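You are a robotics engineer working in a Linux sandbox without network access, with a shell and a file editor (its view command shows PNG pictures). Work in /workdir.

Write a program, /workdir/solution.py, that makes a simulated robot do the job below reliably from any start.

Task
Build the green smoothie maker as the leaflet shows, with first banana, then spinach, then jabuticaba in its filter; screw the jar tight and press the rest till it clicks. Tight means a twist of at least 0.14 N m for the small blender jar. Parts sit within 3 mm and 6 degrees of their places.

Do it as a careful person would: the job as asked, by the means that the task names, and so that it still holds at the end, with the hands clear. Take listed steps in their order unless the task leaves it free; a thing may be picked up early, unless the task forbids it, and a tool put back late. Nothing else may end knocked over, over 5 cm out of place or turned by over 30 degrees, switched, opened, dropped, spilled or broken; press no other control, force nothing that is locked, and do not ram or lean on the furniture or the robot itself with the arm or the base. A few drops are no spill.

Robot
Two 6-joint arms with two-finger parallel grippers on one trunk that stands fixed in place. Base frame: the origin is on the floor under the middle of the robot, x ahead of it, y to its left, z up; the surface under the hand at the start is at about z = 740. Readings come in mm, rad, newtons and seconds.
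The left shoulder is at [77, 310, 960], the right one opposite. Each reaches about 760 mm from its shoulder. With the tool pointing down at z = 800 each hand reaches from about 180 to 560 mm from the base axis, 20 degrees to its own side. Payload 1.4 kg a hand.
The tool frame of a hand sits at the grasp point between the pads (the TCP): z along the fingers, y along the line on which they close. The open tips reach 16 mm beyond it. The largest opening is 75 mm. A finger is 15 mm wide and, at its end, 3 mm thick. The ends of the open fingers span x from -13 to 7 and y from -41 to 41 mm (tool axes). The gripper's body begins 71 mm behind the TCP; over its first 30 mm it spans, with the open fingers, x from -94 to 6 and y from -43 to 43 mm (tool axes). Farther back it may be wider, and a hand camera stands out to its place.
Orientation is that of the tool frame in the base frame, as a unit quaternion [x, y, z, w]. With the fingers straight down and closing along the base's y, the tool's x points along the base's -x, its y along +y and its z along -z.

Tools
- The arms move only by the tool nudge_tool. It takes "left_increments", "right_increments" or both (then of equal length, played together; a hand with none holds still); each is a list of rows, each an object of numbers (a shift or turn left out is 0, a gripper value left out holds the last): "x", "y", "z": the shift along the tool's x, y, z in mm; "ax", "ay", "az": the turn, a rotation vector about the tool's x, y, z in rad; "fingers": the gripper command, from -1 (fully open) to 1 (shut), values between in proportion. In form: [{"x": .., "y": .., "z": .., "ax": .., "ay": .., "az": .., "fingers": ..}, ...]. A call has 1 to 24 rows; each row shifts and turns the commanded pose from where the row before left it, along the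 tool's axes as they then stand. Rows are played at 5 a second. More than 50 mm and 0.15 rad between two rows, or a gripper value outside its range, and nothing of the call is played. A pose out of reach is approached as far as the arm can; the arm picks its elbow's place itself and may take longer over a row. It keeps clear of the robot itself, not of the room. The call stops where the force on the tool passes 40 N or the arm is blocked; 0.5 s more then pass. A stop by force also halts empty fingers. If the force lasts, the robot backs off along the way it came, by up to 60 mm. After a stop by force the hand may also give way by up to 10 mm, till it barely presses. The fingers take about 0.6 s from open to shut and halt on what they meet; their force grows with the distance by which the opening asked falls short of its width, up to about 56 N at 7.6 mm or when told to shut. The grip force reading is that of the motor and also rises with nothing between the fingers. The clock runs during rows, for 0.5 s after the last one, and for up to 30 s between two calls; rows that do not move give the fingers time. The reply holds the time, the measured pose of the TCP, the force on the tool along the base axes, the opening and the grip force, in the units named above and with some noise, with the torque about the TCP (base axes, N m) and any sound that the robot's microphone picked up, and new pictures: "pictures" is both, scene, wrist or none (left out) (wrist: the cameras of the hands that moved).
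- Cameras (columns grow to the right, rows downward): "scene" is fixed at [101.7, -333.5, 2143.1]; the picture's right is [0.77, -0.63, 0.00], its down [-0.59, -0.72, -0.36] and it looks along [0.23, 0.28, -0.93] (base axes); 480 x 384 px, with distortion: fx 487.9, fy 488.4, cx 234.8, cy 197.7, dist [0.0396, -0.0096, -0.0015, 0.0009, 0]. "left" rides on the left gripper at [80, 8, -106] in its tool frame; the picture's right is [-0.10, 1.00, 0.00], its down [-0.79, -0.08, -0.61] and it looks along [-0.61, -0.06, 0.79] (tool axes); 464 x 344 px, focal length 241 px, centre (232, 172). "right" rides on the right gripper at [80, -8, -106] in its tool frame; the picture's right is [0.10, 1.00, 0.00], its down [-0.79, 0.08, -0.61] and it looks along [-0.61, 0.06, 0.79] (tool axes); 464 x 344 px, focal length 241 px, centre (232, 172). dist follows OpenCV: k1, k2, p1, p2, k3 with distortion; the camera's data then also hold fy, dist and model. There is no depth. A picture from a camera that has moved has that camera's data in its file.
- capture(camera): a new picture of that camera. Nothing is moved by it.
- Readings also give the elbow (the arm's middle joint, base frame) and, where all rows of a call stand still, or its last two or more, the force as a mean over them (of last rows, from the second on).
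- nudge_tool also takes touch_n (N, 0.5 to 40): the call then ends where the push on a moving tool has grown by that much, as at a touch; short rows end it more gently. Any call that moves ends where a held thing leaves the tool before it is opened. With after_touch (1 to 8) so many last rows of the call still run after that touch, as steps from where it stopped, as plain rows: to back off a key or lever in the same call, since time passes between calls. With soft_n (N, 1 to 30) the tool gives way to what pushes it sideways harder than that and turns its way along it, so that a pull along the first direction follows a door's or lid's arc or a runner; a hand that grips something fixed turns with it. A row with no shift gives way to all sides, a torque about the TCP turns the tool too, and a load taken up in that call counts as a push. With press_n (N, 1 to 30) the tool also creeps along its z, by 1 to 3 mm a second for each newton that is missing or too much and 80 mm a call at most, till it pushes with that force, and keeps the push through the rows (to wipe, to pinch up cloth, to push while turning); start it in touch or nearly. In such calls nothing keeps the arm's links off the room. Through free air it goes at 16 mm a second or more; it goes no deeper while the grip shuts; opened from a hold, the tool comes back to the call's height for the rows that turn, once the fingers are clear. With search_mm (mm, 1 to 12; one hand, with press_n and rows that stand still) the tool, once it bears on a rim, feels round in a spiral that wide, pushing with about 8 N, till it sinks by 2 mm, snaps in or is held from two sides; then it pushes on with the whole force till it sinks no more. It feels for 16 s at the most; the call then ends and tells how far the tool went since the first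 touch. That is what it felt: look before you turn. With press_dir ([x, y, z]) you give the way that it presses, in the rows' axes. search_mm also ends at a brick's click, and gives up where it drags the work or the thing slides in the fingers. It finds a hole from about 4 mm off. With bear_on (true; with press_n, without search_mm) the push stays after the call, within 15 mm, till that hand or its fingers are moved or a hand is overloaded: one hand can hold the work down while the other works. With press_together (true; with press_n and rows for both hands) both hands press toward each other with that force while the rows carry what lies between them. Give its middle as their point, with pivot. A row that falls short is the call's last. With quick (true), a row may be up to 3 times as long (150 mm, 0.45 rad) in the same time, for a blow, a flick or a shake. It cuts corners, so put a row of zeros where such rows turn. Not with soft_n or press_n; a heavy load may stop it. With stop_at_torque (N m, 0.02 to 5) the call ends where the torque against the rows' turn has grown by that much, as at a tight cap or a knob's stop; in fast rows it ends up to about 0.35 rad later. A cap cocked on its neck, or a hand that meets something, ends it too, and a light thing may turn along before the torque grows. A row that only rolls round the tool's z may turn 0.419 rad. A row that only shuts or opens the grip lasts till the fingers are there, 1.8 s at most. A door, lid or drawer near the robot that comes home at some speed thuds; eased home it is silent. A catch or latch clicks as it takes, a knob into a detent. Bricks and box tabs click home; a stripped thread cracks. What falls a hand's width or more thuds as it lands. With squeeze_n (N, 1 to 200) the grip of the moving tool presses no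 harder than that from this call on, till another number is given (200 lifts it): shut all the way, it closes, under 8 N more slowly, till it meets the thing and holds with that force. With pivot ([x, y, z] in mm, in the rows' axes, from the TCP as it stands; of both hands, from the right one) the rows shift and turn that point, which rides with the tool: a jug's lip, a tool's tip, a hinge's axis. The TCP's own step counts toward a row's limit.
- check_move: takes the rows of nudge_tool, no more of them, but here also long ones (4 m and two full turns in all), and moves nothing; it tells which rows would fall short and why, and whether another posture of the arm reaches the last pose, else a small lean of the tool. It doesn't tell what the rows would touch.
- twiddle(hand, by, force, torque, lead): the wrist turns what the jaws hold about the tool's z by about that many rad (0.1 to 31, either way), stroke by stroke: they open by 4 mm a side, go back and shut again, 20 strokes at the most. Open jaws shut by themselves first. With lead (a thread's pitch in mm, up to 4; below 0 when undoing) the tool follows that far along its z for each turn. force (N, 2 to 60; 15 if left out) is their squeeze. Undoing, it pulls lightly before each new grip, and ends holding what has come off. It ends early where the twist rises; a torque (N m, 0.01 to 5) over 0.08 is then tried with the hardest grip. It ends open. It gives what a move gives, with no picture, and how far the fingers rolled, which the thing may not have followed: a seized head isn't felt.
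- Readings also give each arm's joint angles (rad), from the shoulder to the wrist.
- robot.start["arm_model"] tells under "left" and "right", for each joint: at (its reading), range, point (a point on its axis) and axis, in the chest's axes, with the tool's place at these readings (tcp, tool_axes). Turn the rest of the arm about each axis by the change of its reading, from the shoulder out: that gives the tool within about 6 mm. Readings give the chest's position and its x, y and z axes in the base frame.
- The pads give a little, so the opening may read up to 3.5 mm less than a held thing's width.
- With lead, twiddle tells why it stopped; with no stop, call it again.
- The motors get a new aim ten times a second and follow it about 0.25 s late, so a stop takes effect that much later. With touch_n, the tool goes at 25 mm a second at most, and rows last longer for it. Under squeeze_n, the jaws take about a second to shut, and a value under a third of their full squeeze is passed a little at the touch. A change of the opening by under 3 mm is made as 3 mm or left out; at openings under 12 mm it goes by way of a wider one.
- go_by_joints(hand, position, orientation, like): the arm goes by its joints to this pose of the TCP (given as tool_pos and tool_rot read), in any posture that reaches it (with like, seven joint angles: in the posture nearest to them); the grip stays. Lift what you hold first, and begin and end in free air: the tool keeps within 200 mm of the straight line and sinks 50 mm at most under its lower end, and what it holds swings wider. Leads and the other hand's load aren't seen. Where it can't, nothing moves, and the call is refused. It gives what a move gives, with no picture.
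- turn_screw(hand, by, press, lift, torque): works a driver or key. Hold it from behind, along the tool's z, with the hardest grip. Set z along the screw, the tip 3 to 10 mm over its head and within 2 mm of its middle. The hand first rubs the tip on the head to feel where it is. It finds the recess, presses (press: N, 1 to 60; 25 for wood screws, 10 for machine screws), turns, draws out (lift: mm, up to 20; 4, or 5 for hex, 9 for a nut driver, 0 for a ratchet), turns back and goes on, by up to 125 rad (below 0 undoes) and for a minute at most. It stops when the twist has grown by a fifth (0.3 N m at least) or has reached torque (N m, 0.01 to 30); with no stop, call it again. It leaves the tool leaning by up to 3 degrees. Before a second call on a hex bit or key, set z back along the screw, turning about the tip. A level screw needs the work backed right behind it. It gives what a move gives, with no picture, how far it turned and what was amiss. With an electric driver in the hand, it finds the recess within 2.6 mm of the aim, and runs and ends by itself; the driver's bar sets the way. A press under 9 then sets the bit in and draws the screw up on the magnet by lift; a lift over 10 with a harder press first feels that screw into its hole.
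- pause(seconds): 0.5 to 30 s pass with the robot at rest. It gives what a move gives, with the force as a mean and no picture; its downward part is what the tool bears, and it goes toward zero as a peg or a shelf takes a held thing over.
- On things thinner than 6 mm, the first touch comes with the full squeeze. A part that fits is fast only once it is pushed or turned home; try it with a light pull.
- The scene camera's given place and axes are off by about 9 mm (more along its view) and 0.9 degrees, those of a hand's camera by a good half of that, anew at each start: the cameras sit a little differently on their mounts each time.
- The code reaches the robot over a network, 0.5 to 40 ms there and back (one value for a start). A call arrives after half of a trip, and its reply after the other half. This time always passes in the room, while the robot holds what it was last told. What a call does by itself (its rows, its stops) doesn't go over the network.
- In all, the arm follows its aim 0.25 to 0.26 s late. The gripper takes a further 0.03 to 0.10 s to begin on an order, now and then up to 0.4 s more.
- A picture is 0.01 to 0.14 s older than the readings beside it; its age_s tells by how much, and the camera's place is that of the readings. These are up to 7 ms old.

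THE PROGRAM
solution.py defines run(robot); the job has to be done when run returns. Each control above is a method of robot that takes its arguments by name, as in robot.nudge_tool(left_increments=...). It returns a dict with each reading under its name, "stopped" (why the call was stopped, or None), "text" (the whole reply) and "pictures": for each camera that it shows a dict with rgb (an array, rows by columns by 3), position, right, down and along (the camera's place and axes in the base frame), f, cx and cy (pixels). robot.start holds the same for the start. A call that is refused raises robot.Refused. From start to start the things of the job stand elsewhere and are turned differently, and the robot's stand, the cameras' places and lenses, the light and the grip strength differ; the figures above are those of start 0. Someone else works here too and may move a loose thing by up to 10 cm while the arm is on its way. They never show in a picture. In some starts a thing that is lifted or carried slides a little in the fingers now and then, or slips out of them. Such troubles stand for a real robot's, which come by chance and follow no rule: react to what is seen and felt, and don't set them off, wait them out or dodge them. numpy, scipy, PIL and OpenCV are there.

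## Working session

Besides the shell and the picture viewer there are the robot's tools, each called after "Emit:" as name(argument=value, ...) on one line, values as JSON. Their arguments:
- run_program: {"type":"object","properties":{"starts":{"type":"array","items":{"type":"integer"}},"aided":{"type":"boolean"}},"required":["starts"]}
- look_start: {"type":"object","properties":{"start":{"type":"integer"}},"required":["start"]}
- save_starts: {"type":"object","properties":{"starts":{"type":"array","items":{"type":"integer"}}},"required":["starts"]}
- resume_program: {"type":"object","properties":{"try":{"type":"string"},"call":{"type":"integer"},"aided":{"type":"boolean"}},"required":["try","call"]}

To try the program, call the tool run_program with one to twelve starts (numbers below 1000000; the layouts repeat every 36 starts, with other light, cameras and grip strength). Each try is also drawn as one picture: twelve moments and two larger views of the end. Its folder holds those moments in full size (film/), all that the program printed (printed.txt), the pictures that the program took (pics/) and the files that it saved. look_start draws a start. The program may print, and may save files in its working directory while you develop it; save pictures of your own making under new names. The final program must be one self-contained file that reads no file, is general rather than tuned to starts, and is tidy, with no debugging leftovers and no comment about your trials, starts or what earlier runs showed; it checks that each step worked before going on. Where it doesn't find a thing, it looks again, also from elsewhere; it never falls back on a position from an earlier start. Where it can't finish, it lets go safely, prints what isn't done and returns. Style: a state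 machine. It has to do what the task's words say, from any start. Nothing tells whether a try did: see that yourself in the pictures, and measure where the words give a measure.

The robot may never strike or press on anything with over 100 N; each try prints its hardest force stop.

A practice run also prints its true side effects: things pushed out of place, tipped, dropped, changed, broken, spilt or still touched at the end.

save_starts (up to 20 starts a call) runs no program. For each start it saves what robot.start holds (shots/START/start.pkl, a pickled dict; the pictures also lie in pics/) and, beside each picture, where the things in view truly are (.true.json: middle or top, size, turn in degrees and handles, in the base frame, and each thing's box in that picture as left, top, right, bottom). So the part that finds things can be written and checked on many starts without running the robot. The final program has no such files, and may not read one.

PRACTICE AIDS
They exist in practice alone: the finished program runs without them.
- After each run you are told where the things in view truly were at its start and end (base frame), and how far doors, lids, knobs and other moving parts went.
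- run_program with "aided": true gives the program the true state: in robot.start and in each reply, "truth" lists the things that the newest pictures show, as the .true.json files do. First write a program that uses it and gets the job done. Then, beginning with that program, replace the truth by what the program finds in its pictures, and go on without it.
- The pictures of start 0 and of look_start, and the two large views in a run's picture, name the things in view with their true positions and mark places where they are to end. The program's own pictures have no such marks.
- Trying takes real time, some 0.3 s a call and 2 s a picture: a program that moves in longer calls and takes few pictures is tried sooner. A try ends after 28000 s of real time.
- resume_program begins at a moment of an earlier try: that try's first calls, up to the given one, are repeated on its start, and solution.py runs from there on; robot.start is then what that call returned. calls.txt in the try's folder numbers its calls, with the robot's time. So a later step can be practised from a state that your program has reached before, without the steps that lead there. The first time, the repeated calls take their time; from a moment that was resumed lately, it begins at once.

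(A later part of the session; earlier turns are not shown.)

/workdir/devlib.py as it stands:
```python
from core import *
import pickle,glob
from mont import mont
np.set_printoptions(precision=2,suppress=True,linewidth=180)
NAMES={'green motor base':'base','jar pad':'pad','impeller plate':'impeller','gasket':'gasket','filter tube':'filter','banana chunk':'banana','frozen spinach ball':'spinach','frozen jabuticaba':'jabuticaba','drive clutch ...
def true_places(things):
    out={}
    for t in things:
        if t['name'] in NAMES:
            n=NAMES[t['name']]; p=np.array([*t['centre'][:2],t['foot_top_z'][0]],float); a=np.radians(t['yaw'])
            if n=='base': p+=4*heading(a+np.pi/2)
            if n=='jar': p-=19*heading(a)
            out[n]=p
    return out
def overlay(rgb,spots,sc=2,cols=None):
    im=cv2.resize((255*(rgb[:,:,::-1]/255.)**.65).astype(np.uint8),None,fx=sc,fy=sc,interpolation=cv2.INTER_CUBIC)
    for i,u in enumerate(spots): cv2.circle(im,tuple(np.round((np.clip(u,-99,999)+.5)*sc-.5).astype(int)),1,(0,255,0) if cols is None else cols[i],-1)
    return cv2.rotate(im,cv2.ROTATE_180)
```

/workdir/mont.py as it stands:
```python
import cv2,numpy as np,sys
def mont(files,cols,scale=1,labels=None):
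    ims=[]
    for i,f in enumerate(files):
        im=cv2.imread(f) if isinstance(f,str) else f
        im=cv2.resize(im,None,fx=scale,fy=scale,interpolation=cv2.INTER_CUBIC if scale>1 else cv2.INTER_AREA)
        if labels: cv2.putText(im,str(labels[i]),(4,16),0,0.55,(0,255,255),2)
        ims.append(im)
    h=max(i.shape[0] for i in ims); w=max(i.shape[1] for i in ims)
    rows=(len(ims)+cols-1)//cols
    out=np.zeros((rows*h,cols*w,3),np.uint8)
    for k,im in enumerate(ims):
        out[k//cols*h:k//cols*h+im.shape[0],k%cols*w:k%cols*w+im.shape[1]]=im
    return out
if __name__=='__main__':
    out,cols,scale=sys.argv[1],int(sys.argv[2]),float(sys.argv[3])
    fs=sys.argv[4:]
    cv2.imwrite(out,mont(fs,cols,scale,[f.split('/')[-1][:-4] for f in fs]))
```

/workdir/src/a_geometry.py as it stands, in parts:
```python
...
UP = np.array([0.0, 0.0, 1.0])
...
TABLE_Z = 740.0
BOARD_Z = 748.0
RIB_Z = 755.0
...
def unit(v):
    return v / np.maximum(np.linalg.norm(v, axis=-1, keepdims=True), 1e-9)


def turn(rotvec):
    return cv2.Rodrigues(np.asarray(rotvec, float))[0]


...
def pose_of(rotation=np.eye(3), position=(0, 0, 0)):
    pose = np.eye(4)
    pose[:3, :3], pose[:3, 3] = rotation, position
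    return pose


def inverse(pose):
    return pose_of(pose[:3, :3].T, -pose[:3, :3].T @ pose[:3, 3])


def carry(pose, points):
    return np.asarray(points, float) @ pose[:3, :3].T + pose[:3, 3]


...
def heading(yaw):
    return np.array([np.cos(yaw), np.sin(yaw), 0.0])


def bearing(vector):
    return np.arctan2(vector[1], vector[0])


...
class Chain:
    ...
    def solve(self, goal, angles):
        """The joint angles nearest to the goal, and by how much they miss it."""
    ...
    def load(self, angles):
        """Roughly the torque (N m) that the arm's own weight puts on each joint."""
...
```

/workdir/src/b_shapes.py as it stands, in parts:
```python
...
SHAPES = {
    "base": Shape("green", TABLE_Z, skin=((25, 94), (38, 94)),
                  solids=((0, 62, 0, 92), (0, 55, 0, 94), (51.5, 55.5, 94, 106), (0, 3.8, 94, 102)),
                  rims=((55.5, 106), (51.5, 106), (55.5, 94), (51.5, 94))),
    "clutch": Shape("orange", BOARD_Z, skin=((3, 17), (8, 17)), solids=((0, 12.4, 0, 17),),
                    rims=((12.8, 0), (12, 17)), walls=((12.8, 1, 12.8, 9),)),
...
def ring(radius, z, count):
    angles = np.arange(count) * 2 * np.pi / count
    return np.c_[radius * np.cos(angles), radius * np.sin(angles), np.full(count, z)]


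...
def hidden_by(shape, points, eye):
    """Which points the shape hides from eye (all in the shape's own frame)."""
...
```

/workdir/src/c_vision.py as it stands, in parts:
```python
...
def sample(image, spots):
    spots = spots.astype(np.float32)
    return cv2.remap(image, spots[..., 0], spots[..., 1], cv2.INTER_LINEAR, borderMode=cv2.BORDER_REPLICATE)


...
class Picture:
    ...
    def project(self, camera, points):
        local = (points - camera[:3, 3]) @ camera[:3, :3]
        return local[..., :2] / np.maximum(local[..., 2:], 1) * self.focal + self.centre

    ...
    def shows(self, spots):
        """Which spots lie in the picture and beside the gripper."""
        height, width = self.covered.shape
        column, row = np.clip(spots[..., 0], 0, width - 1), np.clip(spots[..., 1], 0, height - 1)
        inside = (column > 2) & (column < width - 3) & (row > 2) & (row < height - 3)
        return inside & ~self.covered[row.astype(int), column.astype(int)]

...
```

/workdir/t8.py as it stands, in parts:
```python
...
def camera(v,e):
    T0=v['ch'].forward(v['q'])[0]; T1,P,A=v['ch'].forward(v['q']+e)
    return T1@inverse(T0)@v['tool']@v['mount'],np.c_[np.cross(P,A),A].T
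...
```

View /workdir/start0/pics/000_scene.png

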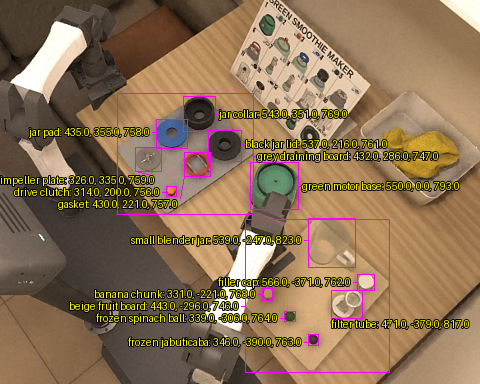

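```bash
cd /workdir; cat t8.py; cat t7.py; cat shots/0/pics/000_scene.true.json | head -c 5000; ls shots/0/pics; cat runs/010_start0/printed.txt | tail -30
```

```text
# batch fit: joint errors per picture + dims
from devlib import *
import core,dataclasses,sys
def load(d):
    st=pickle.load(open(d+'/start.pkl','rb')); L=[l for l in pickle.load(open(d+'/log.pkl','rb'))]
    places=true_places(st['truth']); out=[]
    for side in SIDES:
        ch=Chain(st['arm_model'][side],np.array([0,0,960.])); ls=[l for l in L if l['side']==side]
        pl=[l for l in ls if l['tag']]
        if not pl: continue
        pics=[Picture(l['pic']) for l in pl]
        nominal=inverse(pose_of(pl[0]['R'],pl[0]['p']))@pics[0].given_pose
        mount,q=fit_mount(pics[:3],nominal,75.)
        prev=ch.home
        for l in ls:
            l['qq']=l['q'][Chain.JOINTS]; l['dq']=l['qq']-prev; prev=l['qq']
        for l,p in zip(pl,pics):
            p.cover_gripper(mount,75); out.append(dict(run=d,side=side,ch=ch,pic=p,rgb=l['pic']['rgb'],mount=mount,tool=p.given_pose@inverse(nominal),q=l['qq'],dq=l['dq'],places=places,tag=l['tag']))
    return out
def camera(v,e):
    T0=v['ch'].forward(v['q'])[0]; T1,P,A=v['ch'].forward(v['q']+e)
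    return T1@inverse(T0)@v['tool']@v['mount'],np.c_[np.cross(P,A),A].T
def visible(v,cam):
    out=[]
    for n,o in v['places'].items():
        X,T,lab=edge_points(core.SHAPES[n],cam[:3,3]-o); X=X+o
        ok=v['pic'].shows(v['pic'].project(cam,X))&(((X-cam[:3,3])@cam[:3,2])>40)
        if ok.sum()<3: continue
        for m,o2 in v['places'].items(): ok&=~hidden_by(core.SHAPES[m],X-o2,cam[:3,3]-o2)
        if ok.sum()<3: continue
        X,T,lab=X[ok],T[ok],lab[ok]; uv=v['pic'].project(cam,X); N=v['pic'].normals(cam,X,T)
        N*=np.sign(((uv-v['pic'].project(cam,o+UP*core.SHAPES[n].height/2))*N).sum(1))[:,None]
        out.append((n,X,uv,N,lab))
    return out
def fit(v,e,reaches,e0,sig):
    for w in reaches:
        cam,S=camera(v,e);H=np.diag(1/sig**2);b=H@(e0-e);tot=0;cnt=0
        for n,X,uv,N,lab in visible(v,cam):
            t,c=v['pic'].nearest_edges(uv,N,w,n=='jar'); wt=c/(1+(t/(w/4))**2); J=-v['pic'].slopes(cam,X,N)@S
            H=H+J.T@(J*wt[:,None]);b=b+J.T@(wt*t);tot+=wt.sum();cnt+=len(t)
        e=e+np.linalg.solve(H,b)
    return e,tot/cnt,H
def coarse(v):
    cam,S=camera(v,np.zeros(6)); vis=visible(v,cam); X=np.vstack([a[1] for a in vis if a[0]!='jar']);N=np.vstack([a[3] for a in vis if a[0]!='jar']);best=(-1,0)
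    for a,b,c in product(np.arange(-8,8.1,.5),np.arange(-8,8.1,.5),(-4,-2,0,2,4)):
        r=cam[:3,:3]@np.radians([a,b,c]); uv=v['pic'].project(pose_of(turn(r)@cam[:3,:3],cam[:3,3]),X)
        s=(np.minimum(v['pic'].contrast(uv[None],N[None],False,1.5),4)*v['pic'].shows(uv)).sum()
        if s>best[0]: best=(s,r)
    tw=np.r_[np.cross(cam[:3,3],best[1]),best[1]]; c=cam[:3,3]+cam[:3,:3]@[0,-100,330]
    W=np.block([[np.eye(3),-np.cross(np.eye(3),c)*-1*-1*-1],[np.zeros((3,3)),100*np.eye(3)]])
    A=W@S; return np.linalg.solve(A.T@A+np.eye(6)*1e4*.3,A.T@W@tw)
if __name__=='__main__':
    V=[]
    for d in sorted(glob.glob('runs/009_*'))+['runs/010_start0']:
        vs=load(d)
        for side in SIDES:
            ss=[v for v in vs if v['side']==side]
            if not ss: continue
            k=0 if side=='left' else 2
            e,q,_=fit(ss[k],coarse(ss[k]),(8,8,6,6,4,4,3,2),np.zeros(6),np.radians(np.full(6,2.)))
            for v in ss:
                v['e'],v['fit'],v['H']=max((fit(v,e+(t>0)*np.radians(np.random.randn(6)*.5),(8,6,6,4,4,3,2,1.5),e,np.radians(np.full(6,1.))) for t in range(3)),key=lambda r:r[1])
                if v['tag']!='b': print(d[-7:],side,v['tag'],'%.2f'%v['fit'],np.degrees(v['e']))
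        V+=vs
    pickle.dump(V,open('V.pkl','wb'))
from fit0 import *
from kin import Kin,IDX
from t5 import MOUNT
from scipy.spatial.transform import Slerp
L=pickle.load(open('runs/007_start0/log.pkl','rb')); cams=pickle.load(open('cams2.pkl','rb'))
V,D=pickle.load(open('finger.pkl','rb'))
scene=scene_of(pickle.load(open('runs/007_start0/truth.pkl','rb')))
a=np.radians(-57+90); scene['green motor base'][:2]+=4*np.array([np.cos(a),np.sin(a)])
a=np.radians(-85); scene['small blender jar'][:2]-=19*np.array([np.cos(a),np.sin(a)])
PARTS['green motor base']['edges']=[(55.5,106),(51.5,106),(55.5,94),(51.5,94),(3.8,102)]
PARTS['jar collar']['edges']=[(49.3, 42.0), (41, 42), (49.3, 0), (41, 16), (16.7, 16), (16.8, 0)]
PARTS['impeller plate']['edges']=[(40,3),(6.5,22)]
FM={s:finger_mask(s) for s in('left','right')}
def tau(K,q):
    p,R,P,A=K.fk(q,True)
    ms=[(1,(P[1]+P[2])/2,1.2),(2,(P[2]+P[3])/2,1.0),(3,P[4],.4),(5,p+R@[-44,0,-100],.8)]
    return np.array([sum(A[i]@np.cross(c-P[i],[0,0,-9.8*m])/1000 for j,c,m in ms if j>=i) for i in range(6)])
for k,(side,idx) in enumerate((('left',range(20)),('right',range(20,30)))):
    K=Kin(side); M=MOUNT[side].moved(D[k]*[1,1,1,.005,.005,.005])
    def cam(q): p,R=K.fk(q); return Cam(R@M.R,p+R@M.p)
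    def dq(i,c):
        q=L[i]['q'][IDX]; return np.degrees(K.ik(c.p-c.R@M.R.T@M.p,c.R@M.R.T,q)[0]-q)
    off=np.median([dq(i,cams[i]) for i in idx],0)
    for i in idx:
        q=L[i]['q'][IDX];best=None
        for tr in range(6):
            c,res=fit_cam(L[i]['pic']['rgb'],cam(q+np.radians(off+(tr>0)*np.random.randn(6)*.6)),scene,FM[side],coarse=False)
            s=(abs(res)<.4).sum()
            if best is None or s>best[0]: best=(s,c,len(res))
        qp=L[i-1]['q'][IDX]; p0,R0=K.fk(qp);p1,R1=K.fk(q)
        qq=K.ik(p1+(p0-p1)*.1,Slerp([0,1],Rot.from_matrix([R1,R0]))(.1).as_matrix(),q)[0]
        print('%2d'%i,best[0],best[2],dq(i,best[1]),'dir',np.degrees(q-qq).round(1),'tau',tau(K,q)[1:].round(1))
{"time_s": 0.0, "things": [{"name": "green motor base", "centre": [550.0, 0.0, 793.0], "size": [136.0, 144.0, 106.0], "yaw": -57.0, "tilt": 0, "foot_top_z": [740.0, 846.0], "box": [250, 162, 298, 209]}, {"name": "jar pad", "centre": [435.0, 355.0, 758.0], "size": [100.0, 100.0, 6.0], "yaw": -92.0, "tilt": 0, "foot_top_z": [755.0, 761.0], "box": [156, 119, 187, 148]}, {"name": "impeller plate", "centre": [326.0, 335.0, 759.0], "size": [80.0, 80.0, 22.0], "yaw": -92.0, "tilt": 0, "foot_top_z": [748.0, 770.0], "box": [135, 147, 161, 171]}, {"name": "gasket", "centre": [430.0, 221.0, 757.0], "size": [80.0, 80.0, 4.0], "yaw": -92.0, "tilt": 0, "foot_top_z": [755.0, 759.0], "box": [184, 152, 210, 176]}, {"name": "filter tube", "centre": [471.0, -379.0, 817.0], "size": [61.0, 61.0, 139.0], "yaw": -85.0, "tilt": 0, "foot_top_z": [748.0, 887.0], "box": [331, 290, 362, 318]}, {"name": "banana chunk", "centre": [331.0, -221.0, 768.0], "size": [28.0, 28.0, 40.0], "yaw": -85.0, "tilt": 0, "foot_top_z": [748.0, 788.0], "box": [262, 288, 272, 300]}, {"name": "frozen spinach ball", "centre":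 [339.0, -306.0, 764.0], "size": [29.0, 29.0, 29.0], "yaw": -85.0, "tilt": 0, "foot_top_z": [750.0, 779.0], "box": [284, 311, 295, 321]}, {"name": "frozen jabuticaba", "centre": [346.0, -390.0, 763.0], "size": [27.0, 27.0, 27.0], "yaw": -85.0, "tilt": 0, "foot_top_z": [750.0, 777.0], "box": [308, 334, 318, 345]}, {"name": "drive clutch", "centre": [314.0, 200.0, 756.0], "size": [26.0, 26.0, 17.0], "yaw": -92.0, "tilt": 0, "foot_top_z": [748.0, 765.0], "box": [166, 186, 176, 196]}, {"name": "jar collar", "centre": [543.0, 351.0, 769.0], "size": [100.0, 100.0, 42.0], "yaw": -92.0, "tilt": 0, "foot_top_z": [748.0, 790.0], "box": [183, 96, 215, 131]}, {"name": "small blender jar", "centre": [539.0, -247.0, 823.0], "size": [140.0, 102.0, 150.0], "yaw": -85.0, "tilt": 0, "foot_top_z": [748.0, 898.0], "box": [308, 218, 355, 267]}, {"name": "black jar lid", "centre": [537.0, 216.0, 761.0], "size": [106.0, 106.0, 27.0], "yaw": -92.0, "tilt": 0, "foot_top_z": [748.0, 775.0], "box": [208, 130, 241, 161]}, {"name": "filler cap", "centre": [566.0, -371.0, 762.0], "size": [42.0, 42.0, 28.0], "yaw": -85.0, "tilt": 0, "foot_top_z": [748.0, 776.0], "box": [357, 274, 374, 290]}, {"name": "beige fruit board", "centre": [443.0, -296.0, 746.0], "size": [280.0, 340.0, 12.0], "yaw": -85.0, "tilt": 0, "foot_top_z": [740.0, 752.0], "box": [245, 219, 389, 372]}, {"name": "grey draining board", "centre": [432.0, 286.0, 747.0], "size": [280.0, 340.0, 15.0], "yaw": -92.0, "tilt": 0, "foot_top_z": [740.0, 755.0], "box": [117, 93, 253, 214]}]}000_left.json
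000_left.png
000_left.true.json
000_right.json
000_right.png
000_right.true.json
000_scene.json
000_scene.png
000_scene.true.json
```

```bash
cd /workdir; cat > u1.py <<'E'
from devlib import *
L=pickle.load(open('runs/007_start0/log.pkl','rb'))
for i,l in enumerate(L): print(i,l['side'],l['tag'],l['p'].round(0))
L2=[l for l in pickle.load(open('runs/010_start0/log.pkl','rb')) if l['tag']=='b']
print(len(L2),L2[0]['p'])
ims=[overlay(L2[0]['pic']['rgb'],[],2)]+[overlay(l['pic']['rgb'],[],2) for l in L if 'base' in str(l['tag'])][:3]
cv2.imwrite('v/a.png',mont(ims,2))
E
python3 u1.py
```

```text
0 left grey draining board [382. 280. 998.]
1 left drive clutch [320. 188. 832.]
2 left drive clutch [260. 213. 851.]
3 left impeller plate [337. 326. 834.]
4 left impeller plate [272. 320. 855.]
5 left gasket [436. 214. 832.]
6 left gasket [375. 226. 852.]
7 left jar pad [444. 347. 834.]
8 left jar pad [383. 339. 853.]
9 left jar collar [559. 345. 847.]
10 left jar collar [490. 338. 864.]
11 left black jar lid [549. 206. 841.]
12 left black jar lid [485. 217. 859.]
13 left grey draining board [377. 244. 941.]
14 left grey draining board [371. 313. 942.]
15 left gasket [384. 224. 891.]
16 left gasket [396. 208. 891.]
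17 left top [488.  28. 966.]
18 left top [512.  13. 911.]
19 left top [494.  25. 897.]
20 right frozen spinach ball [ 315. -298.  942.]
21 right beige fruit board [ 371. -291. 1020.]
22 right jt [ 480. -245. 1023.]
23 right ft [ 433. -363.  988.]
24 right small blender jar [ 398. -255.  932.]
25 right filter tube [ 353. -347.  916.]
26 right top [488. -28. 967.]
27 right top [513. -13. 913.]
28 right top [495. -24. 896.]
29 right banana chunk [ 344. -206.  841.]
36 [482.7  66.7 901.5]
```

View /workdir/v/a.png

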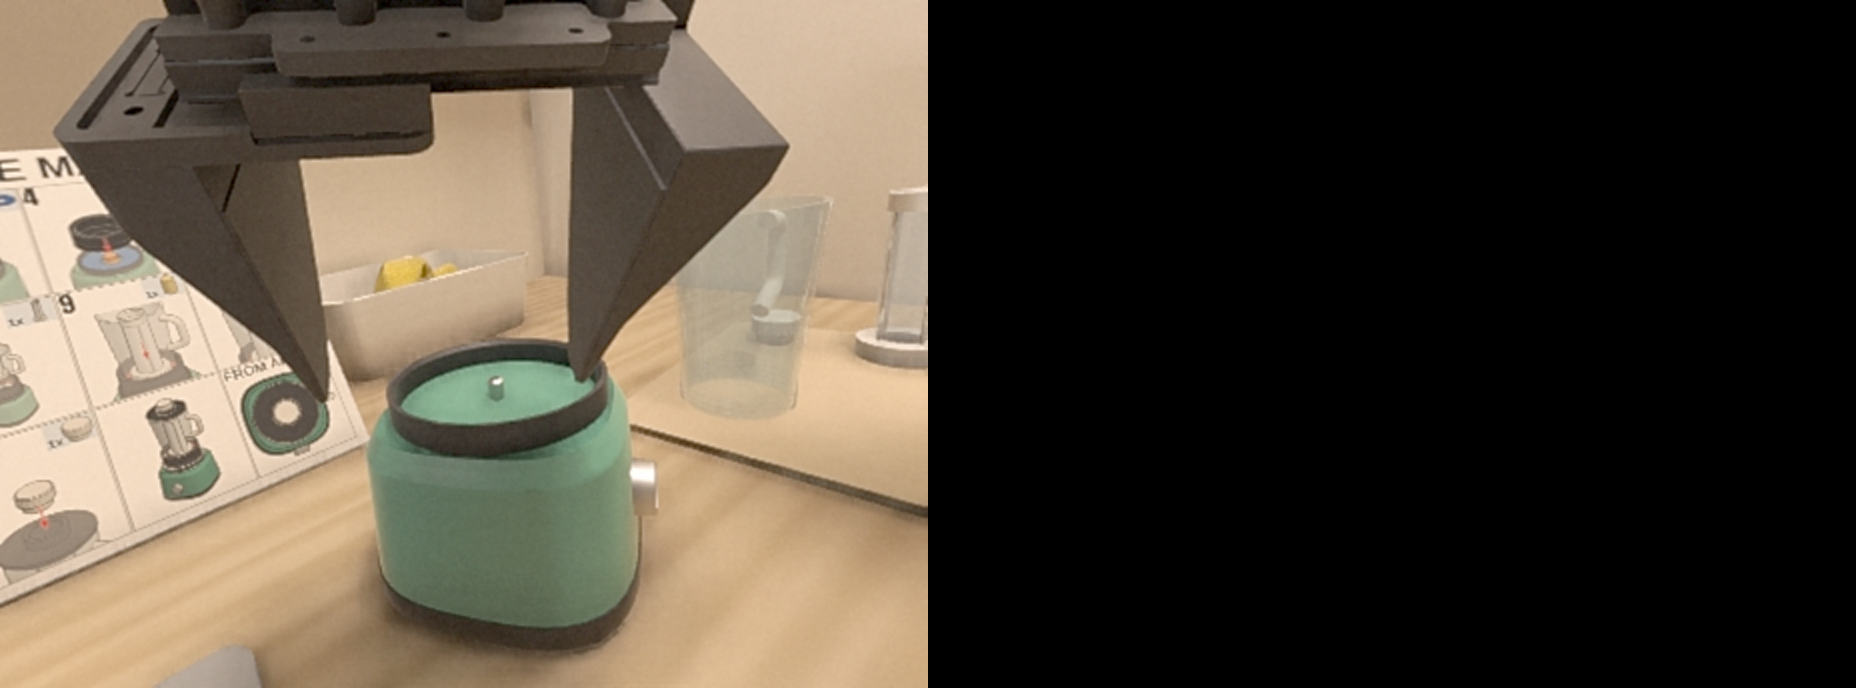

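```bash
cd /workdir; cat > u1.py <<'E'
from devlib import *
L=pickle.load(open('runs/007_start0/log.pkl','rb'))
ims=[overlay(L[i]['pic']['rgb'],[],1.4) for i in (2,4,10,12,24,21)]
cv2.imwrite('v/a.png',mont(ims,3))
E
python3 u1.py
```

```text
(no output)
```

View /workdir/v/a.png

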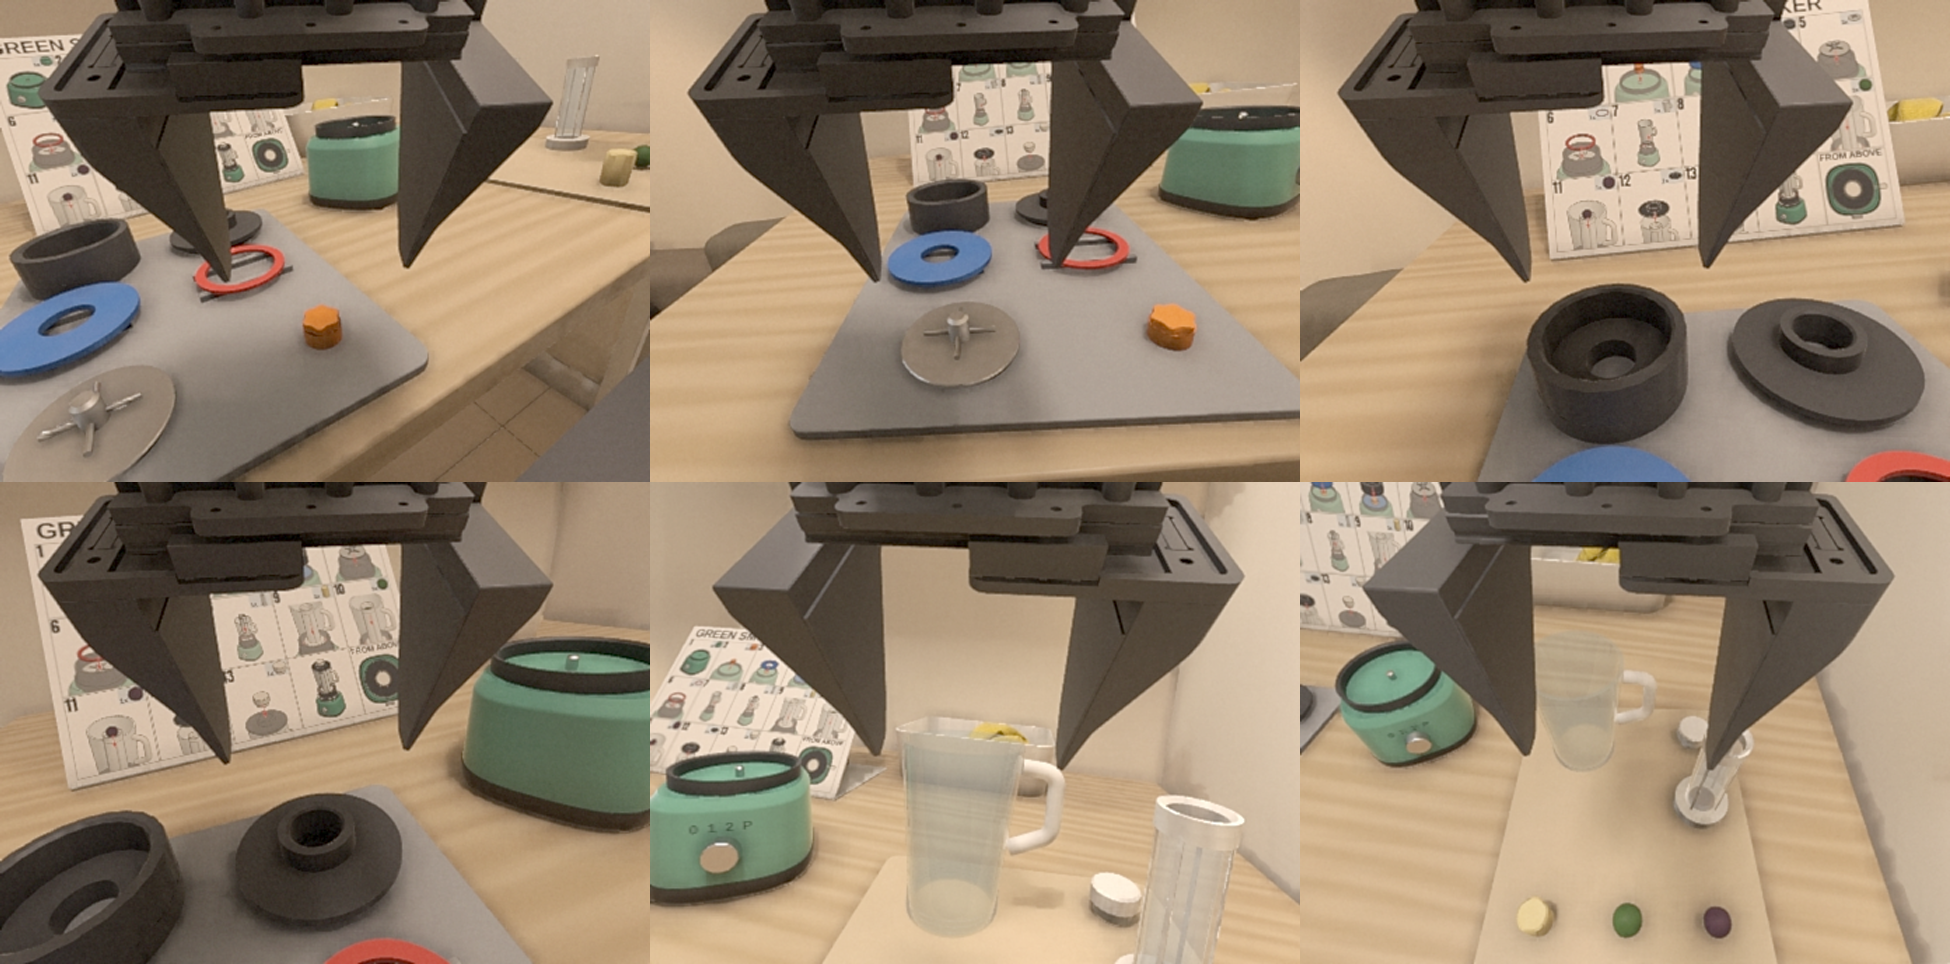

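```bash
cd /workdir; cat > u2.py <<'E'
from devlib import *
import t8
V=pickle.load(open('V2.pkl','rb'))
S={}
for v in V:
    if v['fit2']<0.3 or v['tag']=='b': continue
    p=v['pic']; cam=v['cam']
    m=cv2.erode(p.covered.astype(np.uint8),np.ones((15,15),np.uint8))>0
    ref=np.median(p.rgb[m],0)
    top=np.median(p.rgb[:200].reshape(-1,3),0)
    S.setdefault('ref',[]).append(np.r_[np.log(ref[0]/ref[1]),np.log(ref[2]/ref[1]),ref.mean()])
    rgb=p.rgb/(ref/ref.mean())
    def add(n,X):
        uv=p.project(cam,X); ok=p.shows(uv)
        for mm,o2 in v['places'].items(): ok&=~hidden_by(SHAPES[mm],X+UP*.5-o2,cam[:3,3]-o2)|(mm==n)
        if ok.sum()>5:
            c=np.median(sample(rgb,uv[ok][None])[0],0)+4; S.setdefault(n,[]).append(np.r_[np.log(c[0]/c[1]),np.log(c[2]/c[1]),c.mean()])
    for n,o in v['places'].items():
        add(n,np.vstack([ring(r,z,12) for r,z in SHAPES[n].skin])+o)
    o=v['places']
    if 'clutch' in o: add('greyboard',ring(25,0,12)+o['clutch'])
    if 'spinach' in o: add('beige',ring(30,-2,12)+o['spinach'])
    if 'base' in o: add('table',ring(100,0,12)+o['base']); add('basering',ring(53.5,106,24)+o['base'])
for n,a in S.items():
    a=np.array(a); print('%-11s %3d'%(n,len(a)),'r/g',np.percentile(a[:,0],[3,50,97]),'b/g',np.percentile(a[:,1],[3,50,97]),'L',np.percentile(a[:,2],[3,50,97]).round())
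E
python3 u2.py
python3 - <<'E'
import sys; sys.path.insert(0,'/workdir')
import os; os.chdir('/workdir')
from devlib import *
ims=[]
for k in range(0,36,3):
    st=pickle.load(open(f'shots/{k}/start.pkl','rb'))
    ims.append(cv2.rotate(st['pictures']['left' if k%2 else 'right']['rgb'][:,:,::-1],cv2.ROTATE_180))
cv2.imwrite('v/a.png',mont(ims,4))
E
```

```text
ref          51 r/g [0.15 0.2  0.26] b/g [-0.35 -0.27 -0.19] L [22. 29. 34.]
pad          26 r/g [-0.63 -0.57 -0.52] b/g [0.61 0.67 0.77] L [ 61.  81. 102.]
impeller     22 r/g [-0.14 -0.07 -0.04] b/g [0.07 0.12 0.23] L [ 81. 130. 202.]
gasket       27 r/g [0.86 0.92 0.99] b/g [-0.05 -0.01  0.09] L [60. 86. 92.]
clutch       22 r/g [0.39 0.46 0.5 ] b/g [-0.87 -0.74 -0.61] L [106. 112. 121.]
collar       27 r/g [-0.11 -0.05 -0.  ] b/g [-0.02  0.09  0.18] L [30. 39. 46.]
lid          35 r/g [-0.1  -0.06 -0.04] b/g [0.08 0.12 0.19] L [37. 45. 48.]
greyboard    22 r/g [-0.11 -0.07 -0.05] b/g [0.1  0.15 0.22] L [115. 119. 128.]
table        39 r/g [-0.08  0.05  0.08] b/g [-0.18 -0.1  -0.03] L [ 95. 116. 125.]
base         50 r/g [-0.63 -0.59 -0.17] b/g [-0.06 -0.01  0.09] L [ 30.  97. 111.]
basering     50 r/g [-0.34 -0.18 -0.03] b/g [-0.08  0.02  0.13] L [37. 50. 67.]
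filter       23 r/g [-0.14 -0.05 -0.01] b/g [0.   0.08 0.22] L [ 81. 132. 179.]
jar          28 r/g [-0.13 -0.08 -0.04] b/g [-0.03  0.03  0.1 ] L [ 96. 106. 116.]
cap          24 r/g [-0.15 -0.07 -0.05] b/g [0.02 0.09 0.2 ] L [107. 135. 181.]
banana        8 r/g [-0.03 -0.01  0.01] b/g [-0.27 -0.22 -0.18] L [148. 150. 157.]
spinach       6 r/g [-0.4  -0.37 -0.35] b/g [-0.48 -0.4  -0.37] L [51. 55. 57.]
jabuticaba    6 r/g [0.22 0.24 0.3 ] b/g [0.24 0.31 0.33] L [36. 40. 47.]
beige         6 r/g [-0.    0.02  0.05] b/g [-0.13 -0.09 -0.03] L [115. 122. 129.]
```

View /workdir/v/a.png

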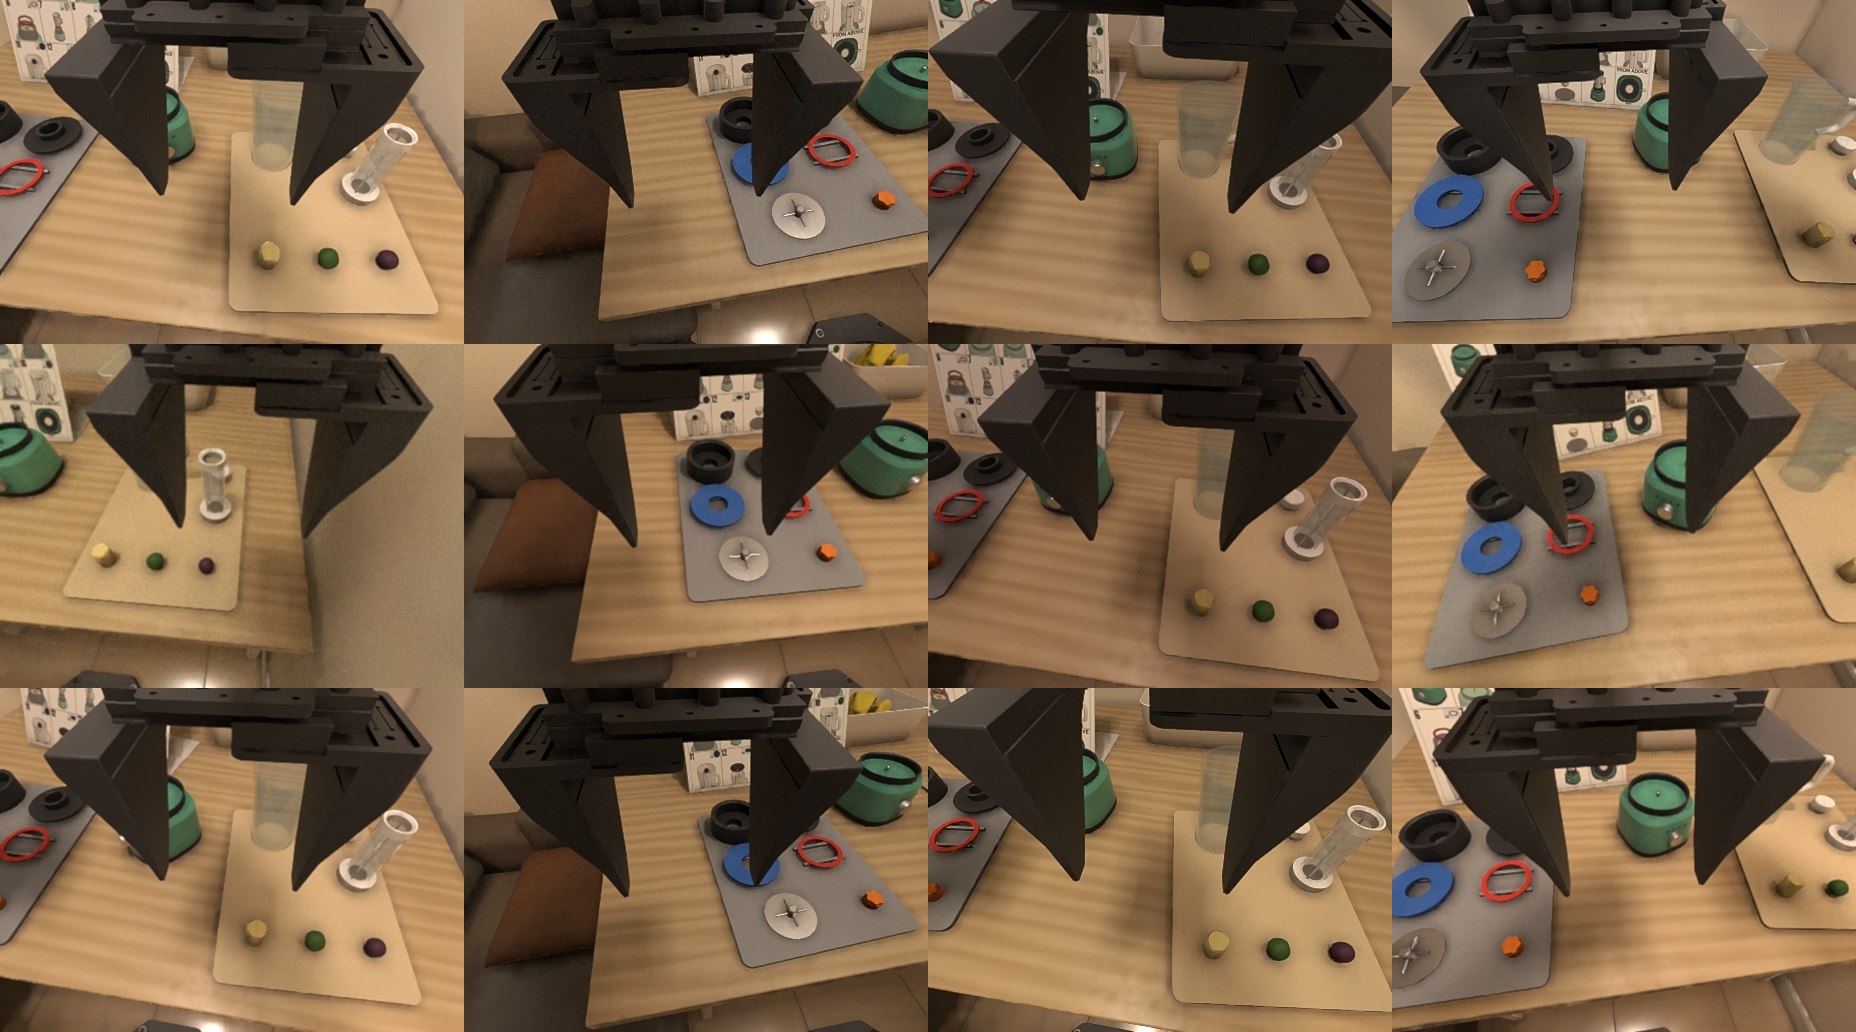

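```bash
cd /workdir; mkdir -p old; cp -r src old/src1; mv t?.py fit0.py kin.py old/ 2>/dev/null
cat > src/b_shapes.py <<'E'


# ---------------------------------------------------------------- the parts

@dataclass(frozen=True)
class Shape:
    """A round part, with z counted up from its foot. A negative radius is that of a bore."""
    colour: str
    rests_at: float
    solids: tuple = ()     # (inner radius, outer radius, z from, z to): what hides things
    housing: tuple = ()    # more solids, of another colour
    tops: tuple = ()       # (radius, z): upper corners
    bottoms: tuple = ()    # (radius, z): lower corners
    walls: tuple = ()      # (radius, z, radius, z): sides that show as outlines
    ball: float = 0.0

    @property
    def radius(self):
        return max([self.ball] + [r for r, _ in self.tops + self.bottoms])

    @property
    def height(self):
        return max([2 * self.ball] + [z for _, z in self.tops])


SHAPES = {
    "base": Shape("black", TABLE_Z, solids=((51.5, 55.5, 94, 106),), housing=((0, 62, 0, 88), (0, 55, 0, 94)),
                  tops=((55.5, 106), (-51.5, 106)), bottoms=((55.5, 94), (-51.5, 94)),
                  walls=((55.5, 96, 55.5, 104),)),
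    "clutch": Shape("orange", BOARD_Z, solids=((0, 12.4, 0, 17),),
                    tops=((12, 17),), bottoms=((12.8, 0),), walls=((12.8, 1, 12.8, 9),)),
    "pad": Shape("blue", RIB_Z, solids=((18.5, 50, 0, 6),),
                 tops=((50, 6), (-18.5, 6)), bottoms=((50, 0), (-18.5, 0))),
    "collar": Shape("black", BOARD_Z, solids=((41, 49.3, 0, 42), (16.7, 49.3, 0, 16)),
                    tops=((49.3, 42), (-41, 42), (-16.7, 16)), bottoms=((49.3, 0), (-16.7, 0)),
                    walls=((49.3, 2, 49.3, 40),)),
    "impeller": Shape("metal", BOARD_Z, solids=((0, 40, 0, 3), (0, 6.5, 3, 22)),
                      tops=((40, 3), (6.5, 22)), bottoms=((40, 0),), walls=((6.5, 8, 6.5, 20),)),
    "gasket": Shape("red", RIB_Z, solids=((31.5, 40, 0, 4),),
                    tops=((40, 4), (-31.5, 4)), bottoms=((40, 0), (-31.5, 0))),
    "jar": Shape("glass", BOARD_Z, tops=((51, 150),), bottoms=((39, 0),), walls=((40, 25, 50, 140),)),
    "filter": Shape("white", BOARD_Z, solids=((17, 30.5, 0, 17), (17, 21.3, 125, 139)),
                    tops=((30.5, 17), (21.3, 139), (-17, 139)), bottoms=((30.5, 0), (21.3, 125)),
                    walls=((30.5, 2, 30.5, 15), (21.3, 126, 21.3, 138), (19, 30, 19, 120))),
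    "banana": Shape("yellow", BOARD_Z, solids=((0, 13.7, 0, 40),),
                    tops=((13.7, 40),), bottoms=((13.7, 0),), walls=((13.7, 3, 13.7, 37),)),
    "spinach": Shape("green", BOARD_Z + 2, housing=((0, 12, 4, 25),), ball=14.5),
    "jabuticaba": Shape("purple", BOARD_Z + 2, housing=((0, 11, 4, 23),), ball=13.5),
    "lid": Shape("black", BOARD_Z, solids=((17, 46, 0, 8), (17, 52.7, 8, 13), (17, 24, 13, 27)),
                 tops=((52.7, 13), (24, 27), (-17, 27)), bottoms=((52.7, 8), (46, 0), (-17, 0)),
                 walls=((24, 15, 24, 25),)),
    "cap": Shape("white", BOARD_Z, solids=((0, 17, 0, 13), (0, 20.7, 13, 28)),
                 tops=((20.7, 28),), bottoms=((20.7, 13), (17, 0)), walls=((20.7, 15, 20.7, 26),)),
}


def ring(radius, z, count):
    angles = np.arange(count) * 2 * np.pi / count
    return np.c_[radius * np.cos(angles), radius * np.sin(angles), np.full(count, z)]


def edges_of(shape, eye):
    """Points on a shape's edges as seen from eye, the way across each edge, and whether that way leads outward."""
    points, across, outward = [], [], []
    for (radius, z), up in [(top, 1) for top in shape.tops] + [(bottom, -1) for bottom in shape.bottoms]:
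        rim = ring(abs(radius), z, int(max(20, 1.7 * abs(radius))))
        side = rim * (1, 1, 0) / radius
        faces = (((eye - rim) * side).sum(1) > 0).astype(int) + (up * (eye[2] - z) > 0)
        way = unit(np.cross(np.cross(UP, rim), eye - rim))
        way *= np.sign((way * (side + up * UP)).sum(1) + 1e-9)[:, None]
        points.append(rim[faces > 0]), across.append(way[faces > 0]), outward.append(faces[faces > 0] == 1)
    for r0, z0, r1, z1 in shape.walls:
        share = np.linspace(0, 1, int(np.clip((z1 - z0) / 3, 4, 30)))[:, None]
        graze = np.arccos(np.clip((r0 + (r1 - r0) * (eye[2] - z0) / (z1 - z0)) / np.hypot(*eye[:2]), -1, 1))
        for side in heading(bearing(eye) + graze), heading(bearing(eye) - graze):
            points.append(r0 * side + z0 * UP + share * ((r1 - r0) * side + (z1 - z0) * UP))
            across.append(np.tile(unit((z1 - z0) * side - (r1 - r0) * UP), (len(share), 1)))
            outward.append(np.ones(len(share), bool))
    if shape.ball:
        toward, sine = unit(eye - shape.ball * UP), shape.ball / np.linalg.norm(eye - shape.ball * UP)
        first = unit(np.cross(toward, (0.6, 0.8, 0.01)))
        across.append(ring(np.sqrt(1 - sine ** 2), sine, 36) @ np.array([first, np.cross(toward, first), toward]))
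        points.append(shape.ball * (UP + across[-1])), outward.append(np.ones(36, bool))
    edges_of.labels = np.concatenate([np.full(len(p), i) for i, p in enumerate(points)])
    return np.vstack(points), np.vstack(across), np.concatenate(outward)


def hidden_by(solids, pose, points, eye):
    """Which points these solids, standing at pose, hide from eye."""
    points, eye = carry(inverse(pose), points), carry(inverse(pose), eye)
    rays = eye - points
    rays[np.abs(rays[:, 2]) < 1e-6, 2] = 1e-6
    nearest = -(points[:, :2] * rays[:, :2]).sum(1) / np.maximum((rays[:, :2] ** 2).sum(1), 1e-9)
    hidden = np.zeros(len(points), bool)
    for inner, outer, low, high in solids:
        cuts = (np.array([[low + 0.4], [high - 0.4]]) - points[:, 2]) / rays[:, 2]
        enter, leave = np.maximum(cuts.min(0), 0), np.minimum(cuts.max(0), 1)
        radii = [np.hypot(*(points + rays * t[:, None])[:, :2].T) for t in (enter, leave, np.clip(nearest, enter, leave))]
        hidden |= (enter < leave) & (radii[2] < outer - 0.5) & (np.maximum(radii[0], radii[1]) > inner + 0.5)
    return hidden
E
cat > src/c_vision.py <<'E'


# ---------------------------------------------------------------- pictures

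# One finger's outline as its camera sees it: tool x, distance from the gripping face, tool z.
FINGER = np.array([(-47.1, 1.4, -38), (-31.7, 0.8, -18), (-14.5, -0.2, 2), (-2.8, -0.3, 14.5), (6.9, 0, 15.2),
                   (7.5, 2.3, 15), (7.9, 4.7, 0), (7.9, 6.9, -12), (8.3, 10.5, -22), (8.4, 18, -40)])
FINGER_ROOT = np.array([(8, 28, -66), (8, -2, -66), (-70, -2, -66)])
PALM = np.array([(8, -70, -57), (8, 70, -57), (8, 70, -100), (8, -70, -100)])

# Weights on log(red / green), log(blue / green) and log(brightness): a clear border of the colour is a step of 1.
HUES = {"black": (0, 0, -2.5), "blue": (-2, 2, 0), "red": (2.5, 0, 0), "orange": (2, -2, 0), "yellow": (-5, -7, 0),
        "green": (-3, -2, -0.5), "purple": (2.5, 2.5, -0.5), "white": (-7, 7, 0), "glass": (-9, 9, 0)}


def sample(image, spots):
    spots = spots.astype(np.float32)
    return cv2.remap(image, spots[..., 0], spots[..., 1], cv2.INTER_LINEAR, borderMode=cv2.BORDER_REPLICATE)


def blurred(image, width):
    return cv2.GaussianBlur(image, (0, 0), width)


def gradient(image):
    return [cv2.Sobel(image, cv2.CV_32F, 1 - k, k) / 8 for k in (0, 1)]


def peak_offsets(steps, strength, score):
    """Per row, where the strength peaks at the best-scored step, between the steps."""
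    rows, best = np.arange(len(score)), score[:, 1:-1].argmax(1) + 1
    before, at, after = (strength[rows, best + k] for k in (-1, 0, 1))
    between = np.clip(0.5 * (before - after) / np.minimum(before - 2 * at + after, -1e-6), -0.5, 0.5)
    return steps[best] + between * (steps[1] - steps[0]), best


class Picture:
    """A hand camera's picture, prepared for finding edges. Points are given in the camera's frame."""

    def __init__(self, data):
        self.focal, self.centre = data["f"], np.array([data["cx"], data["cy"]])
        axes = Rotation.from_matrix(np.array([data["right"], data["down"], data["along"]]).T).as_matrix()
        self.given_pose = pose_of(axes, data["position"])
        self.rgb = blurred(data["rgb"].astype(np.float32), 0.6)
        self.rgb *= 120 / np.percentile(self.rgb[:200].mean(2), 70)
        logs = np.log(blurred(self.rgb, 0.7) + 8)
        self.logs = np.dstack([logs[..., 0] - logs[..., 1], logs[..., 2] - logs[..., 1], logs.max(2)])
        self.covered = np.zeros(self.rgb.shape[:2], bool)
        self.fields = {}

    def project(self, points):
        return points[..., :2] / np.maximum(points[..., 2:], 1) * self.focal + self.centre

    def normals(self, points, across):
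        """The ways across the edges, in the picture."""
        rays = unit(points)
        return unit((across - rays * (across * rays).sum(1, keepdims=True))[:, :2])

    def slopes(self, points, normals):
        """How each point's picture moves along its normal with a shift and a turn about the camera."""
        push = np.c_[normals, -(normals * points[:, :2]).sum(1) / points[:, 2]] * self.focal / points[:, 2:]
        return np.c_[push, np.cross(points, push)]

    def shows(self, spots):
        """Which spots lie in the picture and beside the gripper."""
        height, width = self.covered.shape
        column, row = np.clip(spots[..., 0], 0, width - 1), np.clip(spots[..., 1], 0, height - 1)
        inside = (column > 2) & (column < width - 3) & (row > 2) & (row < height - 3)
        return inside & ~self.covered[row.astype(int), column.astype(int)]

    def cover_gripper(self, mount, opening):
        mask = np.zeros(self.covered.shape, np.uint8)
        pieces = [PALM]
        for sign in (1, -1):
            for piece in (FINGER[1:8], np.vstack([FINGER[[0, 1, 7, 8, 9]], FINGER_ROOT])):
                pieces.append((piece + (0, opening / 2, 0)) * (1, sign, 1))
        for piece in pieces:
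            corners = self.project(carry(inverse(mount), piece)).round().astype(np.int32)
            cv2.fillConvexPoly(mask, cv2.convexHull(corners), 1)
        self.covered = cv2.dilate(mask, np.ones((7, 7), np.uint8)) > 0

    def hue(self, colour):
        return self.logs @ np.float32(HUES[colour])

    def field(self, colour):
        """Per pixel, the way out of the colour; without a colour, the way across any edge, at twice its angle."""
        if colour not in self.fields:
            if colour:
                field = -3.2 * np.dstack(gradient(blurred(self.hue(colour), 0.7)))
            else:
                right, down = gradient(np.sqrt(self.rgb + 4))
                field = np.dstack([(right ** 2 - down ** 2).sum(2), 2 * (right * down).sum(2)]) / 0.15
            field = field / np.sqrt(0.25 + (field ** 2).sum(2, keepdims=True))
            self.fields[colour] = blurred(field * ~self.covered[..., None], 0.9)
        return self.fields[colour]

    def match(self, spots, normals, outward, colour):
        """How well edges with these normals lie at each set of spots, from 0 to about 1."""
        doubled = np.c_[normals[:, 0] ** 2 - normals[:, 1] ** 2, 2 * normals[:, 0] * normals[:, 1]]
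        shown = self.shows(spots)
        total = 0.5 * ((sample(self.field(None), spots) * doubled).sum(2) * shown).sum(1)
        if outward.any():
            along = (sample(self.field(colour), spots[:, outward]) * normals[outward]).sum(2)
            total += (along * shown[:, outward]).sum(1)
        weights = 0.5 + outward
        return total / (0.7 * shown @ weights + 0.3 * weights.sum())

    def nearest_edges(self, spots, normals, outward, colour, reach):
        """How far along its normal from each spot an edge lies, and how clear that edge is (0 to 1)."""
        steps = np.arange(-reach - 0.5, reach + 0.6, 0.5)
        beside = np.c_[-normals[:, 1], normals[:, 0]][:, None]

        def step_in(image, span):
            return sum(sign * sample(image, spots[:, None] + k * beside + normals[:, None] * (steps[:, None] - sign * span))
                       for k in (-1, 0, 1) for sign in (1, -1)) / 3

        strength = np.linalg.norm(step_in(self.rgb, 0.6), axis=-1) / 12
        level = sample(self.rgb, spots[:, None] + normals[:, None] * steps[:, None]).mean(2)
        clear = np.clip((strength * np.sqrt(120 / (level + 10)) - 0.25) / 0.6, 0, 1)
        score = np.tanh(strength / 1.5)
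        if outward.any():
            fall = step_in(self.hue(colour), 1.5)[outward]
            if colour == "glass":
                strength[outward], clear[outward], score[outward] = fall, 1, 1
            clear[outward] *= np.clip((fall - 0.15) / 0.35, 0, 1)
            score[outward] *= np.tanh(np.maximum(fall, 0))
        clear *= (strength >= np.roll(strength, 1, 1)) & (strength > np.roll(strength, -1, 1))
        offsets, best = peak_offsets(steps, strength, score * (clear > 0) * np.exp(-0.5 * (steps / (0.7 * reach)) ** 2))
        return offsets, clear[np.arange(len(best)), best]


def fit_mount(pictures, mount, opening):
    """Where the camera truly sits on the tool, from the open fingers' outlines. Also the share that fits."""
    share = (np.arange(7)[:, None, None] + 0.5) / 7
    along = np.tile(np.diff(FINGER, axis=0), (7, 1))
    points = (FINGER[:-1] + share * np.diff(FINGER, axis=0)).reshape(-1, 3) + (0, opening / 2, 0)
    points = carry(inverse(mount), np.vstack([points, points * (1, -1, 1)]))
    along = np.vstack([along, -along * (1, -1, 1)]) @ mount[:3, :3]
    lens, light = pictures[0], np.mean([np.sqrt(p.rgb.mean(2) + 4) for p in pictures], 0)
    normals = lens.normals(points, np.cross(along, points))
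    shifts = np.array(list(product(np.arange(-15, 15.1, 1.5), repeat=3)))
    spots = lens.project(points + shifts[:, None])
    steps = sample(light, spots + 2 * normals) - sample(light, spots - 2 * normals)
    error = np.r_[shifts[np.minimum(steps, 2.5).sum(1).argmax()], 0, 0, 0]
    prior = np.diag(1 / np.r_[[4.0] * 3, [0.008] * 3] ** 2)
    for reach in (4, 3, 3, 2, 2, 1.5):
        moved = carry(pose_of(turn(error[3:]), error[:3]), points)
        normals, steps = lens.normals(moved, np.cross(along, moved)), np.arange(-reach - 0.5, reach + 0.6, 0.5)
        line = lens.project(moved)[:, None] + normals[:, None] * steps[:, None]
        strength = sample(light, line + 0.5 * normals[:, None]) - sample(light, line - 0.5 * normals[:, None])
        offsets, _ = peak_offsets(steps, strength, strength)
        weights = (strength.max(1) > 0.25) / (1 + (4 * offsets / reach) ** 2)
        slopes = lens.slopes(moved, normals)
        weighted = slopes.T * weights / 0.5
        error += np.linalg.solve(weighted @ slopes + prior, weighted @ offsets - prior @ error)
    return mount @ inverse(pose_of(turn(error[3:]), error[:3])), weights.mean()
E
```

```text
(no output)
```

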